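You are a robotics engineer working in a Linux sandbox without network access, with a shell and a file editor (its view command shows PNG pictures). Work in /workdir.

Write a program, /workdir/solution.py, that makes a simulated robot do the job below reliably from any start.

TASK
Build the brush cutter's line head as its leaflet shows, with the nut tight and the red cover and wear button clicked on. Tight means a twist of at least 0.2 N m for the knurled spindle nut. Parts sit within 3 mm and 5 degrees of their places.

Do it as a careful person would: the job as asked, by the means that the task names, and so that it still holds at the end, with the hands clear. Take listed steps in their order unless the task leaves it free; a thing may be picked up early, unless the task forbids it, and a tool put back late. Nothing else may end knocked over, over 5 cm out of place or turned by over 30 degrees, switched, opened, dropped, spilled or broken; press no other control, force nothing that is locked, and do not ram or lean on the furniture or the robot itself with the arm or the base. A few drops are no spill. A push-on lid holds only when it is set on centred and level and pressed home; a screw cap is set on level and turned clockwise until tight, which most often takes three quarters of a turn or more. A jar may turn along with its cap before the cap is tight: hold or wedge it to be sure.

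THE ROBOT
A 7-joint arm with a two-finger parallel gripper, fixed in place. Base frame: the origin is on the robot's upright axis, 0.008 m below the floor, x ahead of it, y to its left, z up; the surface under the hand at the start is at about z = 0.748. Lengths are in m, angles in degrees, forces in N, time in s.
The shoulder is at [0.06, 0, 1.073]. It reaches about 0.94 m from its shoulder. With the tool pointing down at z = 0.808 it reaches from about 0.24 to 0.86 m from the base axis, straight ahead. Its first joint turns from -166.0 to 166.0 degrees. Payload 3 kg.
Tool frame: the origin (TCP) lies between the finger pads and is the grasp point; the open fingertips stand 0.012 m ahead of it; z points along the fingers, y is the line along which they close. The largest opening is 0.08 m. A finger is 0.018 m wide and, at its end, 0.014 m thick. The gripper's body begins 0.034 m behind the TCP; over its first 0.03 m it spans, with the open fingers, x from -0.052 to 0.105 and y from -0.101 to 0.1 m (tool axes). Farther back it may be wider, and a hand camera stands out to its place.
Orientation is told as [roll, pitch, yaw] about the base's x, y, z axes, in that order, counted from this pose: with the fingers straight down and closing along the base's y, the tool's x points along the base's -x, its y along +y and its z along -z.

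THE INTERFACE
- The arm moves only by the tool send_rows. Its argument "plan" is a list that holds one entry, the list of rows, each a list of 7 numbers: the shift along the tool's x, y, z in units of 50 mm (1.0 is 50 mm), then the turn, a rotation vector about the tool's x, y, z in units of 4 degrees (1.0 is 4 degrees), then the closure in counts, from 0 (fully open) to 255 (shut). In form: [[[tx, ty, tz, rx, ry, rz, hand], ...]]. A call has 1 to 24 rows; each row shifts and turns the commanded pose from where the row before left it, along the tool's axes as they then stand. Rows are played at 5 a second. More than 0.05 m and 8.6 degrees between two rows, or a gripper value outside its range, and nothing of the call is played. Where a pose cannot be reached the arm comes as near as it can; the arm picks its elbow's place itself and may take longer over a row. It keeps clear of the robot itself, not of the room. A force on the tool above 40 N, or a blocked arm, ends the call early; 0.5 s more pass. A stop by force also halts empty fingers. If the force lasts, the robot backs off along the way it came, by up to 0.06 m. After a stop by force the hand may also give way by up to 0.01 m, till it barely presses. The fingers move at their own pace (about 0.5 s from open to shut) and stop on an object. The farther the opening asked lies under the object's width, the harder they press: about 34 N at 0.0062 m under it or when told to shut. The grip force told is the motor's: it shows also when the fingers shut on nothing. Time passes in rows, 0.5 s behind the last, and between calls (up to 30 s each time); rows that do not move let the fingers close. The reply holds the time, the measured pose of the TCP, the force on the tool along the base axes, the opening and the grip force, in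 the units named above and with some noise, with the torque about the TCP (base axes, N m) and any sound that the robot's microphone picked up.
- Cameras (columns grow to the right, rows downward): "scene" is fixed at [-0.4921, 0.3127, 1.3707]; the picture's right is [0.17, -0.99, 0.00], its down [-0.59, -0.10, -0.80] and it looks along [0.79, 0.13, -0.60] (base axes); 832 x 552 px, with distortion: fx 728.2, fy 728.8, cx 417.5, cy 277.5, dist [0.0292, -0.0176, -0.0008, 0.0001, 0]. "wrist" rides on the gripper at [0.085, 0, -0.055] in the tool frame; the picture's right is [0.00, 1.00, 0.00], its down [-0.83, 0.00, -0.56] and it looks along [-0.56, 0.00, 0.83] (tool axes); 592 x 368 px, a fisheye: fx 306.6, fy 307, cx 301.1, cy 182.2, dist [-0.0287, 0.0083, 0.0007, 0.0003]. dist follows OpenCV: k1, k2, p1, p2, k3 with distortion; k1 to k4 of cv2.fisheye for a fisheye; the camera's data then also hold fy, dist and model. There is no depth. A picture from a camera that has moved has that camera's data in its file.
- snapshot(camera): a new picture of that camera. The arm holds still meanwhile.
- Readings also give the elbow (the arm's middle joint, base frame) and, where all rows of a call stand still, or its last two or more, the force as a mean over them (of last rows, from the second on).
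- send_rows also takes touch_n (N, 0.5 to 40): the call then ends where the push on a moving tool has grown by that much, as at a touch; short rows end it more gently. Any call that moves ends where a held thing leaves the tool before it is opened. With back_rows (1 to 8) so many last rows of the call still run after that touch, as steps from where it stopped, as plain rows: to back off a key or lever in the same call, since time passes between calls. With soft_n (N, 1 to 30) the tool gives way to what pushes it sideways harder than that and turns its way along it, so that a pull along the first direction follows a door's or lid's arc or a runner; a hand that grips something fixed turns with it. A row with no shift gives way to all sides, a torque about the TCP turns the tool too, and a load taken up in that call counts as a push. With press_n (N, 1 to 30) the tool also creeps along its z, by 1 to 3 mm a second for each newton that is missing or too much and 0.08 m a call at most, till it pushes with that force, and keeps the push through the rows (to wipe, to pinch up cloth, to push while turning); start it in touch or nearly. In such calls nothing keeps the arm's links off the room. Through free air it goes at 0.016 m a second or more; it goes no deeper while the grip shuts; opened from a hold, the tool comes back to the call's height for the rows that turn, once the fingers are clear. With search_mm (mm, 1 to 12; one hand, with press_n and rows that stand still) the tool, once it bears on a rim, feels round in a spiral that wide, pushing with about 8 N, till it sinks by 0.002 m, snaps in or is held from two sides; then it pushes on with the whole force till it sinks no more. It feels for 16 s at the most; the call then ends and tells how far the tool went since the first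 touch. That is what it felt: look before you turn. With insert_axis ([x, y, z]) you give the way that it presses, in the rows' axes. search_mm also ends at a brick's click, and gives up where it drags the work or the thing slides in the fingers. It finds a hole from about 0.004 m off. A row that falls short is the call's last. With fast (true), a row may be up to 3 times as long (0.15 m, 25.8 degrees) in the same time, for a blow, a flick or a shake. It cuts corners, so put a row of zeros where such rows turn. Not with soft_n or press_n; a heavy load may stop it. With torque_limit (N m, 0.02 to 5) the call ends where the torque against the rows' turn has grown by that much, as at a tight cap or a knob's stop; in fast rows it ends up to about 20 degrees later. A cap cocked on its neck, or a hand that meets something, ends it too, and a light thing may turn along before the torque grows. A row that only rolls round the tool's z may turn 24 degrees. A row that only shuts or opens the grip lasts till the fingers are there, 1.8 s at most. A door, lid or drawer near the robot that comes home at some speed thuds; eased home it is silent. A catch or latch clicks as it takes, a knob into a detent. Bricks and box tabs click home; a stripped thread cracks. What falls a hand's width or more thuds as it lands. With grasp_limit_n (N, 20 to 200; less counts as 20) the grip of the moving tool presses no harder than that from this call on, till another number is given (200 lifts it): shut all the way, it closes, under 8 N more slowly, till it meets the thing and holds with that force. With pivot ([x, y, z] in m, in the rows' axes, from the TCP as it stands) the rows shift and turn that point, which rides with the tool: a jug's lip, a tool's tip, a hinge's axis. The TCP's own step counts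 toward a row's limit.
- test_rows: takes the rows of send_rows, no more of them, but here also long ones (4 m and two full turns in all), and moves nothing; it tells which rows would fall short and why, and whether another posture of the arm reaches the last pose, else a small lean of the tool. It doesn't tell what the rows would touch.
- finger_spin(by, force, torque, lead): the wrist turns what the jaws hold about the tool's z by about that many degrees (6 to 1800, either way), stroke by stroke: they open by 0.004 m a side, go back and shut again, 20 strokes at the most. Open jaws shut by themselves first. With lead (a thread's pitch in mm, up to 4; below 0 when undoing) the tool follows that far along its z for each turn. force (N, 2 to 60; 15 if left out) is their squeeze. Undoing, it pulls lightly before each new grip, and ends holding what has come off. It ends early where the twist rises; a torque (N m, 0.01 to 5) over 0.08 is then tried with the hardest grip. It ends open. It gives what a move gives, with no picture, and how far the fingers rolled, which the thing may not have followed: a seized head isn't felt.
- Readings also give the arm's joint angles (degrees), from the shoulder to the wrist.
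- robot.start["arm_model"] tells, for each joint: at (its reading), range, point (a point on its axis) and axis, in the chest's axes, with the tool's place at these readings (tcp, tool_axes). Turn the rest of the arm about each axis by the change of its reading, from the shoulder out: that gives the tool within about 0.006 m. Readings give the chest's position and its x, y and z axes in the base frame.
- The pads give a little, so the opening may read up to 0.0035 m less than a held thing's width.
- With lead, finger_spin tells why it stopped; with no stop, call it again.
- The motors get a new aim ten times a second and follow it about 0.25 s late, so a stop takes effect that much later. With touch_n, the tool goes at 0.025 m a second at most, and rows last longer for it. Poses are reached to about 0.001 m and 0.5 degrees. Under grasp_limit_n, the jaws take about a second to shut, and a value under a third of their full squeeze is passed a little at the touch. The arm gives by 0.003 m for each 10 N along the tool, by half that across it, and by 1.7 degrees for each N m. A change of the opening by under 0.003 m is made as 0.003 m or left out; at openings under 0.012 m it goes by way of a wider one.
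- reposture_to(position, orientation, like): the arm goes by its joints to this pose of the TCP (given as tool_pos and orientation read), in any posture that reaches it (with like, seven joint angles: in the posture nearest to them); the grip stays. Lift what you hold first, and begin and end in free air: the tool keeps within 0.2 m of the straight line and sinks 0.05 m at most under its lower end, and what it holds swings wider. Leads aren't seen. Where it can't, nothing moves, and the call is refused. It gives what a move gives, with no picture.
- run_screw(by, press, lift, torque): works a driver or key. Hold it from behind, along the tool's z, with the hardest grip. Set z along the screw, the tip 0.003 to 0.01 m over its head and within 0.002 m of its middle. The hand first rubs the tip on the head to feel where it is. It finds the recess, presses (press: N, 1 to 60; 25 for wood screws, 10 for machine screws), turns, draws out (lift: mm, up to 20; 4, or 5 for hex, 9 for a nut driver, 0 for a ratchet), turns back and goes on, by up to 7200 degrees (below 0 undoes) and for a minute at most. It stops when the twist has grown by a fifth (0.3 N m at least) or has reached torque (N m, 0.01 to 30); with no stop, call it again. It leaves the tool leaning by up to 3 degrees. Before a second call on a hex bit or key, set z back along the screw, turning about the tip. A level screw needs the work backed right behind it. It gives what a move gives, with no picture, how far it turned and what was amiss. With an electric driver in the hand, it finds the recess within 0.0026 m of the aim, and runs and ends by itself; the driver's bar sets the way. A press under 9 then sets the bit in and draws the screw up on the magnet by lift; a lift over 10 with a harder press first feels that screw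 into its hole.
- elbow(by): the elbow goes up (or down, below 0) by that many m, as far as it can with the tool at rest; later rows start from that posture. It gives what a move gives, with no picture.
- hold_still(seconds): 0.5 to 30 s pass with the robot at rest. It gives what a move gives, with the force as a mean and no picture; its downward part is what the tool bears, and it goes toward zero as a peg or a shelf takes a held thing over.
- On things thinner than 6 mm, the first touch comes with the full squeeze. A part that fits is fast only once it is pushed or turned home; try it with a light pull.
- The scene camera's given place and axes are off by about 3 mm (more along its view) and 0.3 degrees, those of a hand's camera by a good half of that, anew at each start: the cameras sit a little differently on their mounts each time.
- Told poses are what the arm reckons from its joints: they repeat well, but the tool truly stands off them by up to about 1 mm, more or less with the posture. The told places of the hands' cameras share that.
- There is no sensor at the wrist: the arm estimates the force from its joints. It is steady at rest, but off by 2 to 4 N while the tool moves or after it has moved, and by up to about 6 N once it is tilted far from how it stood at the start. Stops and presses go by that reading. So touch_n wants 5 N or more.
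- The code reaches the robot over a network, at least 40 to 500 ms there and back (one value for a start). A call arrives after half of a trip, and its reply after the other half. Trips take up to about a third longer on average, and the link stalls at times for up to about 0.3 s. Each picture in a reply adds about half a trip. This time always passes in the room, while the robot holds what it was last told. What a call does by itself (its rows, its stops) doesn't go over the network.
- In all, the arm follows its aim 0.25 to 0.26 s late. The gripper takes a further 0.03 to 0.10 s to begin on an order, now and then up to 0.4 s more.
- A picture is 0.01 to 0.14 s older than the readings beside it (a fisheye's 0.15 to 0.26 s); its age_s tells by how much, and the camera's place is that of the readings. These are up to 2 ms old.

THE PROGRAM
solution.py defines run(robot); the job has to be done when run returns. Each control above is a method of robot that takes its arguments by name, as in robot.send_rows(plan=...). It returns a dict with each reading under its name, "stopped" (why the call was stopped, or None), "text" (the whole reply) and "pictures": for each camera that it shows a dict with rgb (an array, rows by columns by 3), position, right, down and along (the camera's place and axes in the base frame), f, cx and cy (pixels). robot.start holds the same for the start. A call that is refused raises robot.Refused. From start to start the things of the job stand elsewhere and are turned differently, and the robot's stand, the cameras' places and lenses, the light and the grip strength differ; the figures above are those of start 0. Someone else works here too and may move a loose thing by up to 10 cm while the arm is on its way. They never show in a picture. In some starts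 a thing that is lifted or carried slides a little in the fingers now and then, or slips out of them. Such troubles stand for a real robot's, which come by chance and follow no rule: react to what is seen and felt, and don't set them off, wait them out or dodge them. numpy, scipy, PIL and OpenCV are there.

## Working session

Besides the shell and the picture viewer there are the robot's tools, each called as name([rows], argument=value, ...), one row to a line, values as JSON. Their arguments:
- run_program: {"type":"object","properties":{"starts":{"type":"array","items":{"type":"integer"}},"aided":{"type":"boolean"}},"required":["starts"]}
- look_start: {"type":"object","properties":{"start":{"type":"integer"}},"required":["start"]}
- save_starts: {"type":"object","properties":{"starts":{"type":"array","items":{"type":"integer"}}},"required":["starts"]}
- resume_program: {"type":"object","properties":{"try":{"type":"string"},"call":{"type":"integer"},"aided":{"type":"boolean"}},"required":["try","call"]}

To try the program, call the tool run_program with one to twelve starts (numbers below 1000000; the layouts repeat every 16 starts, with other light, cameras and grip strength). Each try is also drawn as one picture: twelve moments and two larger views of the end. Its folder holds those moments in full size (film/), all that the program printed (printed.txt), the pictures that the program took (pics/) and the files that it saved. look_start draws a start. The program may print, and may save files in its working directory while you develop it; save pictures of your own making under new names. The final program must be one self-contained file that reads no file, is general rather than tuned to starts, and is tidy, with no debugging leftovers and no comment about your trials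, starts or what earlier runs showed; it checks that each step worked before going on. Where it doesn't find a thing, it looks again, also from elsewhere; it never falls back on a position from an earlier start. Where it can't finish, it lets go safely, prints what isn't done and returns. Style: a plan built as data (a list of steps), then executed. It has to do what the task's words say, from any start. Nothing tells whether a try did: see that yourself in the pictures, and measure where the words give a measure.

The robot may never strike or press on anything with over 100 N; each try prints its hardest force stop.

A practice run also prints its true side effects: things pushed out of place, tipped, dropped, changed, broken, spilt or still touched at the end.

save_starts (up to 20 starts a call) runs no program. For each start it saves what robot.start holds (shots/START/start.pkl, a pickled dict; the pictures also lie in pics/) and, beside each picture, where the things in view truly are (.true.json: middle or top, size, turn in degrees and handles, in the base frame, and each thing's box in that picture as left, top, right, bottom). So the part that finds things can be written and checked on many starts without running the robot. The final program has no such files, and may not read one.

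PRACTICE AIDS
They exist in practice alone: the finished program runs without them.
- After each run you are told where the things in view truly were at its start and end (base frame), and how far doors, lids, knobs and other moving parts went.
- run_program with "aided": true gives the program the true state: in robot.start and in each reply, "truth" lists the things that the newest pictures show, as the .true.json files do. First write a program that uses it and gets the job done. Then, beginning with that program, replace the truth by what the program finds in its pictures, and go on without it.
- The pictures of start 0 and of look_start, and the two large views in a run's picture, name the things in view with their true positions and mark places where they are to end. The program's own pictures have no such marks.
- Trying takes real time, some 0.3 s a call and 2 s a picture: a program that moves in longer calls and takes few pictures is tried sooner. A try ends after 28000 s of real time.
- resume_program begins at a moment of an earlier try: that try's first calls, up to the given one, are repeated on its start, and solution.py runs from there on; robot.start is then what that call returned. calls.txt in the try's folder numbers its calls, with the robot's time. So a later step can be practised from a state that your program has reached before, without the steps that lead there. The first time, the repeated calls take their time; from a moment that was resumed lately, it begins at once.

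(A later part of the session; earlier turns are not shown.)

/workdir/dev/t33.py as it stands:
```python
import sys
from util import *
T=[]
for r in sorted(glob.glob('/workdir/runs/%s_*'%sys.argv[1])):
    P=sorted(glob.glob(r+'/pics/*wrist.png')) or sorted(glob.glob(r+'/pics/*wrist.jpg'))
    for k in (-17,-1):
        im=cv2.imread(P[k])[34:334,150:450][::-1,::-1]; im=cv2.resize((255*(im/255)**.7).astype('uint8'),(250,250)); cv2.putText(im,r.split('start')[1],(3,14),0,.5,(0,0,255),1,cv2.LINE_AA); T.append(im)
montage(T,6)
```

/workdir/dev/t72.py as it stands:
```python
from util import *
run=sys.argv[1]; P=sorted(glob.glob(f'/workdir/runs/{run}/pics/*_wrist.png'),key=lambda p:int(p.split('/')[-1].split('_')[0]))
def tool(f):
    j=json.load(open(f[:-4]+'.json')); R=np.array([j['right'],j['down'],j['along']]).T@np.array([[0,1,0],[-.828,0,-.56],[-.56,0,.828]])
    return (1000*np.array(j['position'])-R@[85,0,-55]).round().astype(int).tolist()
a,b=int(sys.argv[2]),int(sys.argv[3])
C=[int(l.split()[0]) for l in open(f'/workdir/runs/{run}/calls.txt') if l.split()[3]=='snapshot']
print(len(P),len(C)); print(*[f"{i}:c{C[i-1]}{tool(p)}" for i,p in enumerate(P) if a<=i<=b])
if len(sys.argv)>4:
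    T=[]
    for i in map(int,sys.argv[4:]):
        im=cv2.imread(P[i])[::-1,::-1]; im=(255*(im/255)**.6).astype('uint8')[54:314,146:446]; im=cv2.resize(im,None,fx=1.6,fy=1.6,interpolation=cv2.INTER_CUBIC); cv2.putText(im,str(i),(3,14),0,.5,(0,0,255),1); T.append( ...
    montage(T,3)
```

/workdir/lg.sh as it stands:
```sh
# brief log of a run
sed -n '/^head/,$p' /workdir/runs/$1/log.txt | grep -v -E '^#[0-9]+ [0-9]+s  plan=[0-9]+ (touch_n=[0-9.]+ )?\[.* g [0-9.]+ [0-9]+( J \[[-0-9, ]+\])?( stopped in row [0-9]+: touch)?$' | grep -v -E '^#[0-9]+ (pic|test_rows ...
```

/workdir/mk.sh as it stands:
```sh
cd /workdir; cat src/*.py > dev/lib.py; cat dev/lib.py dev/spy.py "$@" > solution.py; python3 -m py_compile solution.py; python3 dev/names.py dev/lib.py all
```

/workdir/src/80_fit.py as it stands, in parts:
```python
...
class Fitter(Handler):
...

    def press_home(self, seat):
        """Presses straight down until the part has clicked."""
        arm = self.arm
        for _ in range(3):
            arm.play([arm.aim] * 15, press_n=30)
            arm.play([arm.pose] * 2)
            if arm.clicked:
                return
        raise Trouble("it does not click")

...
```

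resume_program(try="086_start324136", call=145, aided=true)

```text
start 324136: the program ran to its end; ended at 580 s after 166 calls; force stops 0; side effects: none; picture: runs/089_start324136/film.png
truly, at the start (base frame, m): grass cup middle [0.096, 0.552, 0.756], turned -94.0 degrees; drive plate middle [0.007, 0.37, 0.756], turned 83.0 degrees; spool housing middle [0.12, 0.428, 0.768], turned -5.0 degrees; line eyelet middle [0.344, 0.658, 0.759], turned 19.0 degrees; line eyelet middle [0.016, 0.629, 0.759], turned 66.0 degrees; bump spring middle [0.412, 0.6, 0.76], turned 53.0 degrees; wound line spool middle [0.513, 0.353, 0.769], turned -54.0 degrees; bump knob middle [0.202, 0.58, 0.764], turned 86.0 degrees; knurled spindle nut middle [0.478, 0.569, 0.761], turned -117.0 degrees; spool cover middle [0.353, 0.386, 0.76], turned -170.0 degrees; wear button middle [0.472, 0.452, 0.757], turned 95.0 degrees
truly, at the end (base frame, m): spool housing middle [0.305, 0.52, 0.833], turned -7.0 degrees; line eyelet middle [0.113, 0.615, 0.759], turned -3.0 degrees; line eyelet middle [0.016, 0.629, 0.759], turned 66.0 degrees; bump spring middle [0.412, 0.6, 0.76], turned 53.0 degrees; wound line spool middle [0.513, 0.353, 0.769], turned -54.0 degrees; bump knob middle [0.202, 0.58, 0.764], turned 86.0 degrees; knurled spindle nut middle [0.305, 0.519, 0.83], turned -83.0 degrees; spool cover middle [0.353, 0.386, 0.76], turned -170.0 degrees; wear button middle [0.472, 0.452, 0.757], turned 95.0 degrees; line head leaflet middle [0.357, 0.796, 0.882], turned -10.0 degrees; base gasket middle [0.703, 0.365, 0.765], turned -5.0 degrees; cylinder head middle [0.729, 0.493, 0.764], turned -5.0 degrees
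```

```bash
cd /workdir && sh lg.sh 089_start324136 | grep -v "^#" | cut -c1-170
```

```text
head
EXAMINE spindle nut 8 [70. 26. 10.] 0.60 tilt 0
EXAMINE wear button 10 [173. -53.   7.] 0.64 tilt 0
EXAMINE bump spring 12 [100.  90.  10.] 0.57 tilt 0
EXAMINE first eyelet 14 [-199.   77.    9.] 0.44 tilt 0
EXAMINE second eyelet 16 [-297.   84.    9.] 0.44 tilt 0
SEARCH spindle nut
  UNKNOWN knurled spindle nut [71. 25. 11.] tilt 0 pic 19
EXAMINE spindle nut 21 [70. 25. 10.] 0.60 tilt 0
TAKE spindle nut [70. 25. -0.] tilt 0 lean -38 twist -60 w 25 cost 61
  bias 23 0.34 [-1.48 -0.04  0.61  0.    0.02  0.  ] true [ 0.  -0.2 -1.4] 0
TAKE spindle nut [240. -20.   0.] tilt 0 lean 0 twist -5 w 25 cost 0
  bias 25 0.55 [-0.5   0.19  0.74 -0.   -0.07  0.  ] true [ 1.  -0.3 -1.1] 0
  slip 26 0.49 [ 0.49 -0.2  -0.16  0.    0.16 -0.  ] true [ 0.8 -0.1 -1.3] 0
  over 7.2 [0.39 0.17]
  twist 0.36
INSPECT spindle nut 0.57 [ 0.1  -0.18  0.1 ] -0.0 true (array([ 0.7, -0.8,  1.1]), 0)
```

```bash
cd /workdir/dev && ls x*.py; grep -l "random\|rng" x*.py; for f in $(grep -l "random\|rng" x*.py); do echo "== $f"; cut -c1-200 $f | head -30; done
```

```text
x1.py
x10.py
x11.py
x12.py
x2.py
x20.py
x21.py
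x3.py
x4.py
x5.py
x6.py
x7.py
x8.py
x9.py
xlib.py
xr.py
```

```bash
cd /workdir && grep -h "^DROP" runs/08[0-8]*/log.txt | awk '{print $NF}' | tr -d '].' | sort -n | tr '\n' ' '
```

```text
(no output)
```

```bash
cd /workdir && cut -c1-180 dev/x21.py | head -20; grep -h "left the tool" runs/08[0-8]*/log.txt | cut -c1-150 | head -50; sed -n 1,40p dev/spy.py | cut -c1-200
```

```text
def _run(robot):
    f=Fitter(robot)
    for st in build_plan()[:2]: carry_out(f, st)
    print(f.arm.joints, f.arm.pose.p-f.arm.aim.p)
    f.look_at(f.bench.head.apply((0, 20, 30)), 260); print(f.arm.joints)
#102 233s  plan=5 [-15.4, 720.1, 800.3] [0.1, -0.2, 73.8] F [0.5, 1.7, 2.5] Tz 0.01 g 0.0 27 J [71, 58, 34, 80, -36, 53, 40] stopped in row 5: the hel
#326 613s  plan=9 [594.4, 301.4, 880.9] [-0.1, -0.2, 29.3] F [0.2, 0.9, -1.5] Tz -0.08 g 0.0 32 J [56, 29, -28, 113, 19, 43, -12] heard: thud stopped 
#84 200s  plan=8 [209.0, 543.1, 854.0] [0.3, 0.5, 80.2] F [-0.1, 0.1, -0.9] Tz -0.1 g 0.0 21 J [71, 22, 3, 124, -2, 34, -4] stopped in row 5: the held
#272 548s  plan=22 [190.4, 473.6, 802.2] [0.4, -0.1, 93.6] F [1.8, -1.1, -0.6] Tz -0.09 g 0.0 19 J [63, 21, 10, 138, -9, 21, -12] stopped in row 15: t
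#279 499s  plan=5 [546.6, 22.1, 799.4] [-0.1, 0.0, -0.1] F [-0.1, -0.6, -0.2] Tz 0.09 g 0.0 27 J [25, 22, -19, 138, 20, 22, -12] stopped in row 5: the
#441 741s  plan=5 [687.0, 32.2, 807.3] [-0.2, -0.2, 0.2] F [-1.2, 1.6, -0.7] Tz -0.11 g 0.0 29 J [9, 36, -6, 109, 6, 35, -1] stopped in row 5: the hel
#307 580s  plan=8 [209.1, 482.8, 793.1] [0.1, 0.0, 65.7] F [0.2, -1.3, 1.8] Tz 0.02 g 0.0 26 J [60, 24, 11, 135, -12, 22, 16] stopped in row 4: the he
#412 804s  plan=9 [323.1, 570.6, 894.0] [-0.1, 0.0, 66.5] F [-0.5, -1.6, -0.2] Tz -0.17 g 0.0 28 J [39, 30, 28, 109, -19, 46, 11] stopped in row 6: th
#434 847s  plan=5 [375.4, 553.9, 813.3] [-0.1, 48.0, -5.0] F [-0.7, -1.2, 3.6] Tz -0.3 g 0.0 26 J [30, 57, 27, 80, 16, 77, 48] stopped in row 5: the h
#365 696s  plan=13 [486.7, 231.3, 801.5] [-0.2, -0.1, 36.6] F [0.0, -0.2, 1.1] Tz -0.1 g 0.0 28 J [48, 22, -17, 139, 17, 21, -20] stopped in row 12: t
#102 223s  plan=18 [162.3, 590.2, 814.8] [0.0, 0.2, 41.3] F [1.1, 1.7, -0.6] Tz -0.18 g 0.0 24 J [77, 31, 3, 116, -2, 33, 40] stopped in row 15: the h
#352 630s  plan=11 [441.1, 571.6, 890.2] [0.0, -0.3, 63.6] F [1.3, 0.4, -0.4] Tz -0.35 g 0.0 21 J [41, 37, 18, 94, -14, 50, 1] stopped in row 4: the h
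#32 920s  plan=6 [398.5, 547.5, 817.4] [-0.3, 0.1, 65.3] F [-0.5, -0.2, 1.4] Tz -0.1 g 0.0 27 J [36, 40, 24, 105, -24, 41, 8] stopped in row 6: the he
#54 966s  plan=7 [393.2, 552.9, 816.7] [-0.2, 0.1, 66.7] F [-0.8, -1.3, 1.9] Tz -0.17 g 0.0 29 J [34, 41, 26, 104, -27, 42, 9] stopped in row 7: the h
#62 129s  plan=5 [455.2, 179.5, 790.0] [0.0, -0.1, 19.9] F [-0.1, 2.0, 1.9] Tz 0.0 g 14.6 0 J [22, 18, 2, 149, -2, 14, 6] stopped in row 5: the held t
#120 283s  plan=1 [403.0, 436.3, 807.2] [-0.1, -12.2, 50.1] F [-1.3, -0.7, 2.4] Tz -0.15 g 0.0 29 J [40, 27, 9, 133, -22, 10, 19] stopped in row 1: th
#62 134s  plan=5 [358.8, 209.9, 798.5] [0.0, 0.1, 30.1] F [0.7, 0.0, -0.3] Tz -0.15 g 0.0 8 J [46, 10, -9, 161, 9, 10, -1] stopped in row 5: the held 
#349 613s  plan=4 [586.5, 166.4, 826.3] [0.0, -0.1, 17.9] F [0.8, -1.0, -0.1] Tz 0.01 g 0.0 26 J [45, 27, -26, 126, 23, 32, -16] stopped in row 3: the
#410 723s  plan=13 [648.5, 180.4, 806.8] [0.0, -0.2, 22.1] F [1.8, 0.3, -0.3] Tz 0.03 g 0.0 26 J [32, 35, -14, 112, 15, 34, -15] stopped in row 11: th
#83 167s  plan=22 [27.8, 426.7, 799.6] [0.2, 0.2, 119.0] F [0.1, -1.0, -0.7] Tz 0.08 g 0.0 30 J [92, 15, 2, 150, -1, 15, -24] stopped in row 5: the he
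#61 134s  plan=2 [653.9, 341.9, 840.7] [-0.2, -0.1, 32.9] F [0.5, -0.4, 2.0] Tz -0.03 g 0.0 31 J [46, 42, -19, 94, 18, 46, -13] stopped in row 2: the 
#354 605s  plan=5 [737.6, 58.0, 801.0] [-0.1, 0.1, 0.1] F [-0.1, -0.3, -0.2] Tz -0.04 g 0.0 33 J [21, 46, -19, 95, 20, 43, -7] stopped in row 5: the h
#104 230s  plan=8 touch_n=6 [695.6, 169.2, 778.1] [0.0, 0.0, 20.0] F [1.3, 0.1, 0.2] Tz 0.14 g 0.0 31 J [8, 44, 7, 100, -8, 36, 0] stopped in row 8: t
#338 658s  plan=8 [627.7, 204.8, 803.7] [-0.2, -0.2, 25.0] F [1.6, 0.2, 0.5] Tz -0.35 g 0.0 31 J [10, 34, 10, 115, -11, 32, 2] stopped in row 8: the h
#380 734s  plan=9 [500.0, 151.0, 905.9] [-0.4, 0.2, 23.8] F [0.8, 1.0, 0.0] Tz -0.22 g 0.0 29 J [4, 2, 15, 144, -2, 34, -3] heard: thud stopped in row
#54 116s  plan=5 [349.8, 378.5, 789.4] [-0.1, -0.3, 50.0] F [2.2, -2.5, -1.4] Tz -0.21 g 4.9 0 J [68, 22, -12, 140, 15, 18, -8] stopped in row 5: the 
#324 599s  plan=9 [722.5, 259.0, 810.3] [0.0, -0.2, 30.5] F [4.8, -0.2, -0.4] Tz 0.01 g 0.0 25 J [22, 48, -1, 86, 1, 46, -10] stopped in row 6: the he
#80 190s  plan=7 [353.7, 457.7, 794.7] [0.0, 0.3, 60.1] F [-0.4, -1.5, 1.6] Tz -0.07 g 0.0 30 J [65, 28, -7, 127, 8, 26, -8] stopped in row 6: the hel
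#296 734s  plan=1 [192.8, 543.0, 797.9] [-0.2, -0.2, 62.1] F [2.3, -1.3, 0.5] Tz 0.07 g 0.0 23 J [80, 29, -3, 124, 3, 27, 12] stopped in row 1: the he
#429 970s  plan=9 [249.9, 581.6, 867.2] [0.0, 0.2, 84.9] F [0.8, -1.9, -0.2] Tz -0.02 g 0.0 30 J [69, 27, 3, 114, -2, 40, -12] heard: thud stopped in 
#59 126s  plan=7 [566.7, 199.7, 794.7] [0.0, -0.1, 35.6] F [-1.4, -1.1, -0.5] Tz -0.1 g 0.0 21 J [40, 29, -17, 127, 19, 26, -27] stopped in row 6: the
#101 202s  plan=10 [596.7, 354.2, 878.2] [0.2, -0.4, -17.8] F [-1.1, 1.1, 0.0] Tz 0.22 g 0.0 22 J [54, 32, -23, 106, 17, 45, 41] heard: thud stopped i
#324 566s  plan=9 [600.6, 278.6, 867.5] [-0.2, 0.1, 32.4] F [-0.6, -1.4, -0.1] Tz -0.11 g 0.0 30 J [36, 27, -9, 114, 6, 40, -9] heard: thud stopped in
#399 702s  plan=5 [490.0, 358.9, 821.7] [-0.2, 0.0, 30.0] F [0.5, -0.2, -1.7] Tz -0.03 g 0.0 28 J [41, 26, -1, 125, 1, 30, 9] stopped in row 5: the he
#99 210s  plan=19 [4.2, 657.7, 795.1] [0.2, -0.3, 31.7] F [0.2, 0.5, -1.0] Tz -0.08 g 0.0 21 J [68, 47, 30, 99, -33, 42, 83] stopped in row 6: the hel
#261 480s  plan=6 [145.0, 554.6, 804.7] [0.2, -0.1, 116.1] F [-0.9, -1.1, 2.4] Tz -0.12 g 0.0 30 J [63, 30, 17, 124, -17, 29, -23] stopped in row 6: t
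#341 618s  plan=10 [332.9, 542.2, 907.3] [0.1, -0.3, 69.7] F [1.4, -0.8, 2.9] Tz 0.05 g 0.0 29 J [36, 25, 28, 114, -16, 45, 4] heard: thud stopped in 
#82 168s  plan=5 [92.8, 618.8, 810.4] [-0.1, -0.3, 18.1] F [1.4, 0.7, -2.5] Tz -0.2 g 0.0 28 J [89, 34, -2, 111, 1, 34, 68] stopped in row 5: the held
#252 446s  plan=8 [139.5, 717.4, 810.5] [0.0, -0.4, 69.4] F [-0.3, 2.0, 2.0] Tz -0.02 g 0.0 31 J [77, 50, 8, 83, -8, 47, 19] stopped in row 4: the hel
#118 266s  plan=12 [347.5, 516.0, 799.5] [-0.2, -12.1, 58.1] F [-0.9, 2.4, -2.3] Tz -0.07 g 0.0 29 J [77, 32, -13, 125, 23, 13, -14] stopped in row 10
#382 747s  plan=9 [488.9, 241.5, 880.8] [0.0, -0.2, 36.9] F [0.0, 0.7, -1.7] Tz -0.03 g 0.0 29 J [60, 11, -30, 139, 10, 32, -15] stopped in row 4: the
#66 137s  plan=5 [96.0, 552.0, 805.8] [0.3, 0.0, 90.2] F [0.3, -0.9, -0.2] Tz -0.01 g 0.0 30 J [85, 27, 2, 126, -1, 27, -3] stopped in row 4: the held
#374 654s  plan=5 [353.2, 386.8, 815.0] [0.0, 0.2, 60.3] F [-0.3, -0.6, -0.9] Tz 0.0 g 11.2 0 J [75, 20, -20, 139, 16, 23, -19] stopped in row 5: the 
#103 210s  plan=23 [300.8, 652.5, 792.4] [-0.2, -0.2, 96.0] F [-1.3, -1.0, -0.1] Tz -0.02 g 0.0 31 J [72, 47, -2, 91, 2, 42, -28] stopped in row 4: th
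#333 559s  plan=9 [752.2, 248.8, 808.6] [0.0, -0.2, 26.1] F [0.6, -2.0, -0.3] Tz -0.15 g 0.0 29 J [21, 52, -1, 78, 2, 50, -7] stopped in row 4: the he

import pickle, time, traceback
np.set_printoptions(precision=2, suppress=True, linewidth=170)
LOG = open('log.txt', 'w'); FITS = []; TRUTH = []
def note(*a): print(*a, file=LOG, flush=True)
class Spy:
    def __init__(s, r): s.r = r; s.start = r.start; s.Refused = r.Refused; s.n = 0; s.k = 0
    def __getattr__(s, name):
        def call(**kw):
            l = getattr(s.r, name)(**kw); s.n += 1
            o = {k: (len(v[0]) if k == 'plan' else v) for k, v in kw.items()}
            if 'tool_pos' in l:
                extra = [x for x in l['text'].split('\n') if x.split(':')[0] not in ('clock','tool_pos','orientation','force','mean force','ft_torque','finger_gap','gripper_force','joint angles','elbo
                extra = [x.replace("the force on the tool changed by as much as was asked; the commanded pose now lies on the row's line, as far along as the tool got", 'touch') for x in extra]
                extra = [x.split(' (the readings')[0] for x in extra if not x.startswith('stops so far')]
                note('#%d %.0fs' % (s.n, l['clock']), name if name != 'send_rows' else '', ' '.join('%s=%s' % x for x in o.items()), (np.array(l['tool_pos']) * 1000).round(1).tolist(), l['orientation'
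            elif name == 'snapshot':
                s.k += 1
                for p in l['pictures'].values(): p['k'] = s.k
                note('#%d pic %d' % (s.n, s.k)); s.truth = l.get('truth'); TRUTH.append((s.k, s.truth))
            else: note('#%d' % s.n, name, l['text'])
            return l
        return call
def shape_name(shape): return next((k for k, v in globals().items() if v is shape), None)
_match = match
def match(shape, pose, views, blur=0.6):
    m = _match(shape, pose, views, blur)
    import sys
    who = sys._getframe(1).f_code.co_name
    FITS.append(dict(shape=shape_name(shape), p=pose.p, R=pose.R, score=m, who=who, views=[(v.picture.get('k', 0), v.pose.p, v.pose.R) for v in views]))
    return m
def dump():
    pickle.dump((FITS, TRUTH), open('fits.pkl', 'wb'))
```

```bash
cd /workdir && sed -i 's/def press_home(self, seat):/def press_home(self, _seat):/' src/80_fit.py && sh mk.sh dev/x7.py; cat src/*.py > solution.py && cp solution.py dev/final_v4.py && python3 -m py_compile solution.py && sed -n '/def look_again/,/def slip_in/p' solution.py
```

```text
unused local _seat in press_home
    def look_again(self, part):
        """Looks whether the part still lies about where it is known to. Returns its pose, or None."""
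        bench, known = self.bench, self.bench.loose.pop(part)
        turns = range(-30, 31, 6) if known.tipped else range(-90, 90, 6)
        score, pose = fit_near(part.shape, known, [self.snapshot(bench.screens(part))], grid(8, 0.5), ON_BENCH, turns)
        bench.last_seen[part] = known.p
        if part.margin(score, pose) > 0:
            bench.loose[part] = pose
        return bench.loose.get(part)

    def take(self, part, grasp):
        """Shuts the fingers on the part. Returns False if a look shows that the grasp has to be planned anew."""
        arm, bench, shape = self.arm, self.bench, part.shape
        planned, blind = bench.loose[part], self.is_blind(grasp.tool, part)
        arm.opening = grasp.opening
        self.failed_grasps.append(grasp.tool)
        self.travel(self.hovering(grasp.tool))
        pose = planned if blind else self.look_again(part)
        if not pose:
            return False
        self.failed_grasps.pop()
        if length(pose.p - planned.p) > 4 or length(turn_of(pose.R @ planned.R.T)) > 10:
            return False
        tool = pose @ planned.inverse() @ grasp.tool
        self.failed_grasps.append(tool)
        if arm.move(self.hovering(tool)):
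            arm.feel(tool.p - arm.aim.p, force=8, step=3)
        if length(arm.pose.p - tool.p) > 2.5:
            raise Trouble("the fingers did not get round it")
        arm.open_to(0)
        if abs(arm.gap - grasp.width) > (11 if pose.tipped or grasp.askew else 2.5) or arm.gap < 2:
            raise Trouble("the fingers did not get hold of it")
        del bench.loose[part]
        held = arm.pose.inverse() @ (squared(pose, arm.pose) if grasp.askew and not pose.tipped else pose)
        if shape is not HOUSING:
            held.p[1] -= shape.middle(held)[1]
        self.hold, self.load = Hold(part, held, np.zeros(6)), held.apply(shape.rims[::4])
        score, self.hold.bias = self.slip_in(self.snapshot(bench.screens()))
        if shape is EYELET and not (pose.tipped or blind) and part.margin(score, pose) < 0:
            self.let_go(grasp.opening, HOVER)
            return False
        self.failed_grasps.clear()
        return True

    def slip_in(self, view):
```

run_program(starts=[196956,507805,498702,742111,187872,62961,271826,27171,789412,378213,889126,427127])

```text
start 196956: the program ran to its end; ended at 1009 s after 512 calls; force stops 0; side effects: none; picture: runs/090_start196956/film.png
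truly, at the start (base frame, m): grass cup middle [0.642, 0.193, 0.749], turned -175.0 degrees; drive plate middle [0.622, 0.463, 0.749], turned 57.0 degrees; spool housing middle [0.43, 0.491, 0.761], turned -36.0 degrees; line eyelet middle [0.401, 0.356, 0.753], turned 152.0 degrees; line eyelet middle [0.292, 0.382, 0.753], turned -53.0 degrees; bump spring middle [0.559, 0.085, 0.754], turned -128.0 degrees; wound line spool middle [0.49, 0.36, 0.762], turned -67.0 degrees; bump knob middle [0.469, 0.226, 0.757], turned 125.0 degrees; knurled spindle nut middle [0.591, 0.603, 0.754], turned 23.0 degrees; spool cover middle [0.762, 0.112, 0.753], turned 112.0 degrees; wear button middle [0.685, -0.015, 0.751], turned 122.0 degrees
truly, at the end (base frame, m): spool housing middle [0.614, 0.313, 0.826], turned -47.0 degrees; line eyelet middle [0.584, 0.345, 0.834], turned -48.0 degrees; bump knob middle [0.614, 0.313, 0.854], turned 128.0 degrees; spool cover middle [0.614, 0.313, 0.848], turned 134.0 degrees; wear button middle [0.614, 0.313, 0.87], turned 125.0 degrees; line head leaflet middle [0.85, 0.47, 0.876], turned -46.0 degrees
Trying to fit the drive plate: it slipped out of the fingers.
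Trying to fit the drive plate: it slipped out of the fingers.
Trying to fit the second eyelet: it slipped out of the fingers.
The line head is built.

start 507805: the program ran to its end; ended at 691 s after 372 calls; force stops 0; side effects: none; picture: runs/090_start507805/film.png
truly, at the start (base frame, m): grass cup middle [0.073, 0.468, 0.742], turned -60.0 degrees; drive plate middle [-0.047, 0.426, 0.742], turned -156.0 degrees; spool housing middle [0.258, 0.442, 0.754], turned 175.0 degrees; line eyelet middle [-0.071, 0.658, 0.746], turned -172.0 degrees; line eyelet middle [-0.005, 0.507, 0.746], turned 16.0 degrees; bump spring middle [0.529, 0.543, 0.747], turned -18.0 degrees; wound line spool middle [0.476, 0.445, 0.755], turned -87.0 degrees; bump knob middle [0.071, 0.633, 0.75], turned 139.0 degrees; knurled spindle nut middle [0.367, 0.505, 0.747], turned 157.0 degrees; spool cover middle [0.395, 0.655, 0.746], turned 70.0 degrees; wear button middle [0.114, 0.544, 0.744], turned -10.0 degrees
truly, at the end (base frame, m): spool housing middle [0.227, 0.585, 0.819], turned -180.0 degrees; line eyelet middle [0.183, 0.585, 0.827], turned 180.0 degrees; line eyelet middle [0.271, 0.584, 0.827], turned 0.0 degrees; bump knob middle [0.227, 0.585, 0.847], turned 108.0 degrees; spool cover middle [0.227, 0.585, 0.841], turned 80.0 degrees; wear button middle [0.227, 0.585, 0.863], turned -1.0 degrees; line head leaflet middle [0.173, 0.839, 0.869], turned 1.0 degrees
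The line head is built.

start 498702: the program ran to its end; ended at 785 s after 401 calls; force stops 0; side effects: none; picture: runs/090_start498702/film.png
truly, at the start (base frame, m): grass cup middle [0.654, 0.211, 0.738], turned 31.0 degrees; drive plate middle [0.599, 0.504, 0.738], turned 60.0 degrees; spool housing middle [0.492, 0.406, 0.75], turned 140.0 degrees; line eyelet middle [0.418, 0.356, 0.742], turned -99.0 degrees; line eyelet middle [0.797, 0.225, 0.742], turned -95.0 degrees; bump spring middle [0.509, 0.249, 0.743], turned 53.0 degrees; wound line spool middle [0.747, 0.167, 0.751], turned -122.0 degrees; bump knob middle [0.64, 0.076, 0.746], turned -21.0 degrees; knurled spindle nut middle [0.634, 0.421, 0.743], turned 69.0 degrees; spool cover middle [0.87, 0.075, 0.742], turned -5.0 degrees; wear button middle [0.866, 0.323, 0.74], turned 139.0 degrees
truly, at the end (base frame, m): spool housing middle [0.689, 0.315, 0.815], turned 140.0 degrees; line eyelet middle [0.654, 0.343, 0.823], turned -40.0 degrees; line eyelet middle [0.723, 0.287, 0.823], turned -40.0 degrees; bump knob middle [0.689, 0.315, 0.843], turned -1.0 degrees; spool cover middle [0.689, 0.315, 0.837], turned 25.0 degrees; wear button middle [0.689, 0.315, 0.858], turned 108.0 degrees; line head leaflet middle [0.911, 0.481, 0.865], turned -39.0 degrees
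The line head is built.

start 742111: the program ran to its end; ended at 736 s after 430 calls; force stops 0; side effects: none; picture: runs/090_start742111/film.png
truly, at the start (base frame, m): grass cup middle [0.563, 0.302, 0.755], turned -138.0 degrees; drive plate middle [0.487, 0.279, 0.755], turned 126.0 degrees; spool housing middle [0.514, 0.468, 0.767], turned -20.0 degrees; line eyelet middle [0.615, 0.169, 0.759], turned 53.0 degrees; line eyelet middle [0.563, 0.605, 0.759], turned -68.0 degrees; bump spring middle [0.799, 0.151, 0.76], turned -29.0 degrees; wound line spool middle [0.764, 0.253, 0.768], turned 44.0 degrees; bump knob middle [0.462, 0.356, 0.763], turned -122.0 degrees; knurled spindle nut middle [0.329, 0.428, 0.76], turned -21.0 degrees; spool cover middle [0.738, 0.057, 0.759], turned 60.0 degrees; wear button middle [0.593, 0.395, 0.757], turned -72.0 degrees
truly, at the end (base frame, m): spool housing middle [0.654, 0.34, 0.832], turned -48.0 degrees; line eyelet middle [0.624, 0.373, 0.84], turned 132.0 degrees; bump knob middle [0.654, 0.34, 0.86], turned -129.0 degrees; spool cover middle [0.654, 0.34, 0.855], turned 92.0 degrees; wear button middle [0.654, 0.34, 0.876], turned 12.0 degrees; line head leaflet middle [0.827, 0.496, 0.882], turned -39.0 degrees
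Trying to fit the drive plate: the fingers did not get hold of it.
Trying to fit the spool housing: it does not sit right.
The line head is built.

start 187872: the program ran to its end; ended at 730 s after 432 calls; force stops 0; side effects: none; picture: runs/090_start187872/film.png
truly, at the start (base frame, m): grass cup middle [0.238, 0.379, 0.747], turned 17.0 degrees; drive plate middle [-0.03, 0.656, 0.747], turned 68.0 degrees; spool housing middle [0.02, 0.451, 0.759], turned 132.0 degrees; line eyelet middle [0.388, 0.59, 0.75], turned 94.0 degrees; line eyelet middle [0.095, 0.751, 0.75], turned -101.0 degrees; bump spring middle [0.432, 0.425, 0.751], turned -51.0 degrees; wound line spool middle [0.355, 0.468, 0.76], turned -177.0 degrees; bump knob middle [0.53, 0.341, 0.755], turned 105.0 degrees; knurled spindle nut middle [0.146, 0.406, 0.752], turned -153.0 degrees; spool cover middle [0.499, 0.515, 0.751], turned -31.0 degrees; wear button middle [0.098, 0.597, 0.748], turned -59.0 degrees
truly, at the end (base frame, m): spool housing middle [0.241, 0.51, 0.824], turned 173.0 degrees; line eyelet middle [0.197, 0.516, 0.831], turned 173.0 degrees; line eyelet middle [0.285, 0.505, 0.831], turned -7.0 degrees; bump knob middle [0.241, 0.511, 0.851], turned 139.0 degrees; spool cover middle [0.241, 0.51, 0.846], turned -7.0 degrees; wear button middle [0.241, 0.511, 0.867], turned -76.0 degrees; line head leaflet middle [0.344, 0.768, 0.873], turned -5.0 degrees
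Trying to fit the spool housing: it does not sit right.
The line head is built.

start 62961: the program ran to its end; ended at 793 s after 400 calls; force stops 0; side effects: none; picture: runs/090_start62961/film.png
truly, at the start (base frame, m): grass cup middle [0.359, 0.21, 0.75], turned 140.0 degrees; drive plate middle [0.312, 0.525, 0.749], turned 10.0 degrees; spool housing middle [0.448, 0.439, 0.761], turned -27.0 degrees; line eyelet middle [0.38, 0.509, 0.753], turned -26.0 degrees; line eyelet middle [0.474, 0.187, 0.753], turned -139.0 degrees; bump spring middle [0.548, 0.022, 0.754], turned 152.0 degrees; wound line spool middle [0.599, 0.132, 0.763], turned -33.0 degrees; bump knob middle [0.688, 0.033, 0.757], turned 11.0 degrees; knurled spindle nut middle [0.254, 0.298, 0.755], turned 54.0 degrees; spool cover middle [0.775, 0.141, 0.754], turned -144.0 degrees; wear button middle [0.553, 0.407, 0.751], turned -36.0 degrees
truly, at the end (base frame, m): spool housing middle [0.497, 0.279, 0.827], turned -42.0 degrees; line eyelet middle [0.529, 0.249, 0.834], turned -42.0 degrees; line eyelet middle [0.464, 0.309, 0.834], turned 138.0 degrees; bump knob middle [0.497, 0.279, 0.854], turned 39.0 degrees; spool cover middle [0.497, 0.279, 0.849], turned -126.0 degrees; wear button middle [0.497, 0.279, 0.87], turned -38.0 degrees; line head leaflet middle [0.682, 0.486, 0.876], turned -40.0 degrees
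The line head is built.

start 271826: the program ran to its end; ended at 760 s after 395 calls; force stops 0; side effects: none; picture: runs/090_start271826/film.png
truly, at the start (base frame, m): grass cup middle [0.35, 0.378, 0.739], turned 124.0 degrees; drive plate middle [0.121, 0.699, 0.738], turned 139.0 degrees; spool housing middle [0.049, 0.5, 0.75], turned -21.0 degrees; line eyelet middle [0.167, 0.621, 0.742], turned 43.0 degrees; line eyelet middle [0.158, 0.491, 0.742], turned 3.0 degrees; bump spring middle [0.465, 0.534, 0.743], turned -39.0 degrees; wound line spool middle [0.355, 0.491, 0.752], turned -135.0 degrees; bump knob middle [0.232, 0.489, 0.746], turned 21.0 degrees; knurled spindle nut middle [0.263, 0.415, 0.744], turned -14.0 degrees; spool cover middle [0.62, 0.583, 0.743], turned 160.0 degrees; wear button middle [0.509, 0.467, 0.74], turned 28.0 degrees; base gasket middle [0.735, 0.454, 0.748], turned -1.0 degrees
truly, at the end (base frame, m): grass cup middle [0.327, 0.578, 0.789], turned 143.0 degrees; spool housing middle [0.326, 0.578, 0.816], turned -1.0 degrees; line eyelet middle [0.282, 0.579, 0.823], turned -1.0 degrees; line eyelet middle [0.37, 0.578, 0.823], turned -1.0 degrees; bump knob middle [0.327, 0.579, 0.843], turned 20.0 degrees; spool cover middle [0.326, 0.578, 0.838], turned 179.0 degrees; wear button middle [0.327, 0.579, 0.859], turned 47.0 degrees; line head leaflet middle [0.408, 0.812, 0.865], turned -8.0 degrees
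The line head is built.

start 27171: the program ran to its end; ended at 746 s after 435 calls; force stops 0; side effects: none; picture: runs/090_start27171/film.png
truly, at the start (base frame, m): grass cup middle [0.448, 0.4, 0.739], turned 44.0 degrees; drive plate middle [0.387, 0.232, 0.739], turned 156.0 degrees; spool housing middle [0.278, 0.398, 0.751], turned -118.0 degrees; line eyelet middle [0.639, 0.415, 0.742], turned -159.0 degrees; line eyelet middle [0.482, 0.707, 0.742], turned 128.0 degrees; bump spring middle [0.645, 0.325, 0.743], turned -160.0 degrees; wound line spool middle [0.485, 0.261, 0.752], turned -108.0 degrees; bump knob middle [0.571, 0.105, 0.747], turned -52.0 degrees; knurled spindle nut middle [0.409, 0.577, 0.744], turned -12.0 degrees; spool cover middle [0.77, 0.16, 0.743], turned -34.0 degrees; wear button middle [0.658, 0.255, 0.74], turned 159.0 degrees
truly, at the end (base frame, m): spool housing middle [0.516, 0.344, 0.816], turned 140.0 degrees; line eyelet middle [0.482, 0.373, 0.823], turned -41.0 degrees; bump knob middle [0.516, 0.345, 0.843], turned -23.0 degrees; spool cover middle [0.516, 0.344, 0.838], turned -5.0 degrees; wear button middle [0.516, 0.345, 0.859], turned -178.0 degrees; line head leaflet middle [0.744, 0.503, 0.865], turned -44.0 degrees
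Trying to fit the spindle nut: it slipped out of the fingers.
The line head is built.

start 789412: the program ran to its end; ended at 689 s after 388 calls; force stops 0; side effects: none; picture: runs/090_start789412/film.png
truly, at the start (base frame, m): grass cup middle [0.487, 0.174, 0.739], turned -179.0 degrees; drive plate middle [0.279, 0.356, 0.739], turned -85.0 degrees; spool housing middle [0.412, 0.446, 0.751], turned -104.0 degrees; line eyelet middle [0.527, 0.474, 0.743], turned -59.0 degrees; line eyelet middle [0.471, 0.551, 0.743], turned 159.0 degrees; bump spring middle [0.426, 0.293, 0.744], turned 97.0 degrees; wound line spool middle [0.613, 0.164, 0.752], turned 66.0 degrees; bump knob middle [0.737, 0.279, 0.747], turned -157.0 degrees; knurled spindle nut middle [0.437, 0.602, 0.744], turned 138.0 degrees; spool cover middle [0.83, 0.17, 0.743], turned -158.0 degrees; wear button middle [0.505, 0.273, 0.741], turned 122.0 degrees
truly, at the end (base frame, m): spool housing middle [0.564, 0.314, 0.816], turned 140.0 degrees; line eyelet middle [0.53, 0.343, 0.824], turned -39.0 degrees; line eyelet middle [0.598, 0.286, 0.824], turned 141.0 degrees; bump knob middle [0.564, 0.315, 0.844], turned -147.0 degrees; spool cover middle [0.564, 0.314, 0.838], turned -138.0 degrees; wear button middle [0.564, 0.315, 0.86], turned 112.0 degrees; line head leaflet middle [0.784, 0.479, 0.866], turned -42.0 degrees
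truly, parts that move: door lever turns from 0 (shut) to 40 (open) degrees: -0 at the start, -0 to -0 on the way, -0 at the end
The line head is built.

start 378213: the program ran to its end; ended at 698 s after 381 calls; force stops 0; side effects: none; picture: runs/090_start378213/film.png
truly, at the start (base frame, m): grass cup middle [0.341, 0.344, 0.754], turned 157.0 degrees; drive plate middle [0.501, 0.57, 0.754], turned 41.0 degrees; spool housing middle [0.432, 0.403, 0.766], turned -137.0 degrees; line eyelet middle [0.68, 0.121, 0.757], turned 82.0 degrees; line eyelet middle [0.517, 0.195, 0.757], turned 62.0 degrees; bump spring middle [0.633, -0.025, 0.758], turned 108.0 degrees; wound line spool middle [0.596, 0.148, 0.767], turned -146.0 degrees; bump knob middle [0.443, 0.152, 0.762], turned 146.0 degrees; knurled spindle nut middle [0.455, 0.291, 0.759], turned -145.0 degrees; spool cover middle [0.719, 0.021, 0.758], turned -151.0 degrees; wear button middle [0.662, 0.205, 0.755], turned 73.0 degrees
truly, at the end (base frame, m): spool housing middle [0.56, 0.252, 0.831], turned 134.0 degrees; line eyelet middle [0.592, 0.221, 0.838], turned 134.0 degrees; line eyelet middle [0.53, 0.284, 0.838], turned -46.0 degrees; bump knob middle [0.561, 0.253, 0.859], turned 149.0 degrees; spool cover middle [0.56, 0.252, 0.853], turned -127.0 degrees; wear button middle [0.561, 0.253, 0.874], turned -23.0 degrees; line head leaflet middle [0.751, 0.449, 0.881], turned -52.0 degrees
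truly, parts that move: door lever turns from 0 (shut) to 40 (open) degrees: -0 at the start, -0 to -0 on the way, -0 at the end
The line head is built.

start 889126: the program ran to its end; ended at 718 s after 427 calls; force stops 0; side effects: none; picture: runs/090_start889126/film.png
truly, at the start (base frame, m): grass cup middle [0.455, 0.18, 0.755], turned -143.0 degrees; drive plate middle [0.416, 0.334, 0.755], turned -23.0 degrees; spool housing middle [0.481, 0.438, 0.767], turned -162.0 degrees; line eyelet middle [0.752, 0.313, 0.759], turned -114.0 degrees; line eyelet middle [0.312, 0.395, 0.759], turned -73.0 degrees; bump spring middle [0.524, 0.145, 0.76], turned 103.0 degrees; wound line spool middle [0.747, 0.166, 0.768], turned 137.0 degrees; bump knob middle [0.568, 0.094, 0.763], turned -38.0 degrees; knurled spindle nut middle [0.568, 0.376, 0.76], turned -171.0 degrees; spool cover middle [0.78, 0.024, 0.759], turned -149.0 degrees; wear button middle [0.498, 0.261, 0.757], turned -36.0 degrees
truly, at the end (base frame, m): spool housing middle [0.602, 0.265, 0.832], turned 130.0 degrees; line eyelet middle [0.631, 0.231, 0.84], turned 130.0 degrees; line eyelet middle [0.573, 0.299, 0.84], turned -50.0 degrees; bump knob middle [0.602, 0.266, 0.86], turned -19.0 degrees; spool cover middle [0.602, 0.265, 0.854], turned -119.0 degrees; wear button middle [0.602, 0.266, 0.875], turned -46.0 degrees; line head leaflet middle [0.797, 0.476, 0.882], turned -55.0 degrees
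The line head is built.

start 427127: the program ran to its end; ended at 649 s after 385 calls; force stops 0; side effects: none; picture: runs/090_start427127/film.png
truly, at the start (base frame, m): grass cup middle [0.236, 0.441, 0.748], turned -87.0 degrees; drive plate middle [0.408, 0.353, 0.748], turned 54.0 degrees; spool housing middle [0.392, 0.535, 0.76], turned -57.0 degrees; line eyelet middle [0.286, 0.489, 0.751], turned 169.0 degrees; line eyelet middle [0.572, 0.274, 0.751], turned -164.0 degrees; bump spring middle [0.445, 0.428, 0.752], turned -139.0 degrees; wound line spool middle [0.686, 0.169, 0.761], turned 161.0 degrees; bump knob middle [0.654, 0.292, 0.756], turned -34.0 degrees; knurled spindle nut middle [0.479, 0.596, 0.753], turned -113.0 degrees; spool cover middle [0.792, 0.235, 0.752], turned -30.0 degrees; wear button middle [0.703, 0.374, 0.749], turned 103.0 degrees
truly, at the end (base frame, m): spool housing middle [0.554, 0.387, 0.825], turned -40.0 degrees; line eyelet middle [0.587, 0.359, 0.832], turned 140.0 degrees; line eyelet middle [0.52, 0.416, 0.832], turned 139.0 degrees; bump knob middle [0.554, 0.387, 0.852], turned -4.0 degrees; spool cover middle [0.554, 0.387, 0.847], turned -10.0 degrees; wear button middle [0.554, 0.387, 0.868], turned -47.0 degrees; line head leaflet middle [0.726, 0.58, 0.874], turned -39.0 degrees
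Trying to fit the drive plate: the fingers did not get hold of it.
The line head is built.
```

```bash
cd /workdir/dev && python3 t72.py 090_start742111 24 42; python3 t72.py 090_start427127 24 40
```

```text
97 96
24:c57[562, 303, 817] 25:c61[562, 303, 762] 26:c64[653, 340, 857] 27:c71[653, 341, 874] 28:c73[655, 341, 873] 29:c76[484, 279, 821] 30:c85[487, 280, 821] 31:c87[434, 321, 917] 32:c89[501, 214, 917] 33:c91[430, 244, 917] 34:c93[546, 228, 825] 35:c95[545, 226, 825] 36:c98[547, 228, 820] 37:c102[546, 228, 766] 38:c106[653, 341, 860] 39:c112[653, 341, 877] 40:c114[655, 341, 877] 41:c117[594, 396, 822] 42:c121[594, 396, 767]
84 83
24:c66[553, 389, 866] 25:c69[407, 351, 814] 26:c79[408, 355, 813] 27:c81[347, 382, 910] 28:c83[436, 293, 910] 29:c85[361, 306, 910] 30:c87[309, 373, 818] 31:c89[309, 372, 818] 32:c92[310, 372, 813] 33:c96[309, 371, 758] 34:c100[553, 388, 853] 35:c106[552, 388, 869] 36:c108[554, 389, 869] 37:c111[345, 545, 822] 38:c115[346, 545, 766] 39:c119[506, 383, 862] 40:c125[552, 389, 893]
```

```bash
cd /workdir/dev && python3 t33.py 090
```

```text
(no output)
```

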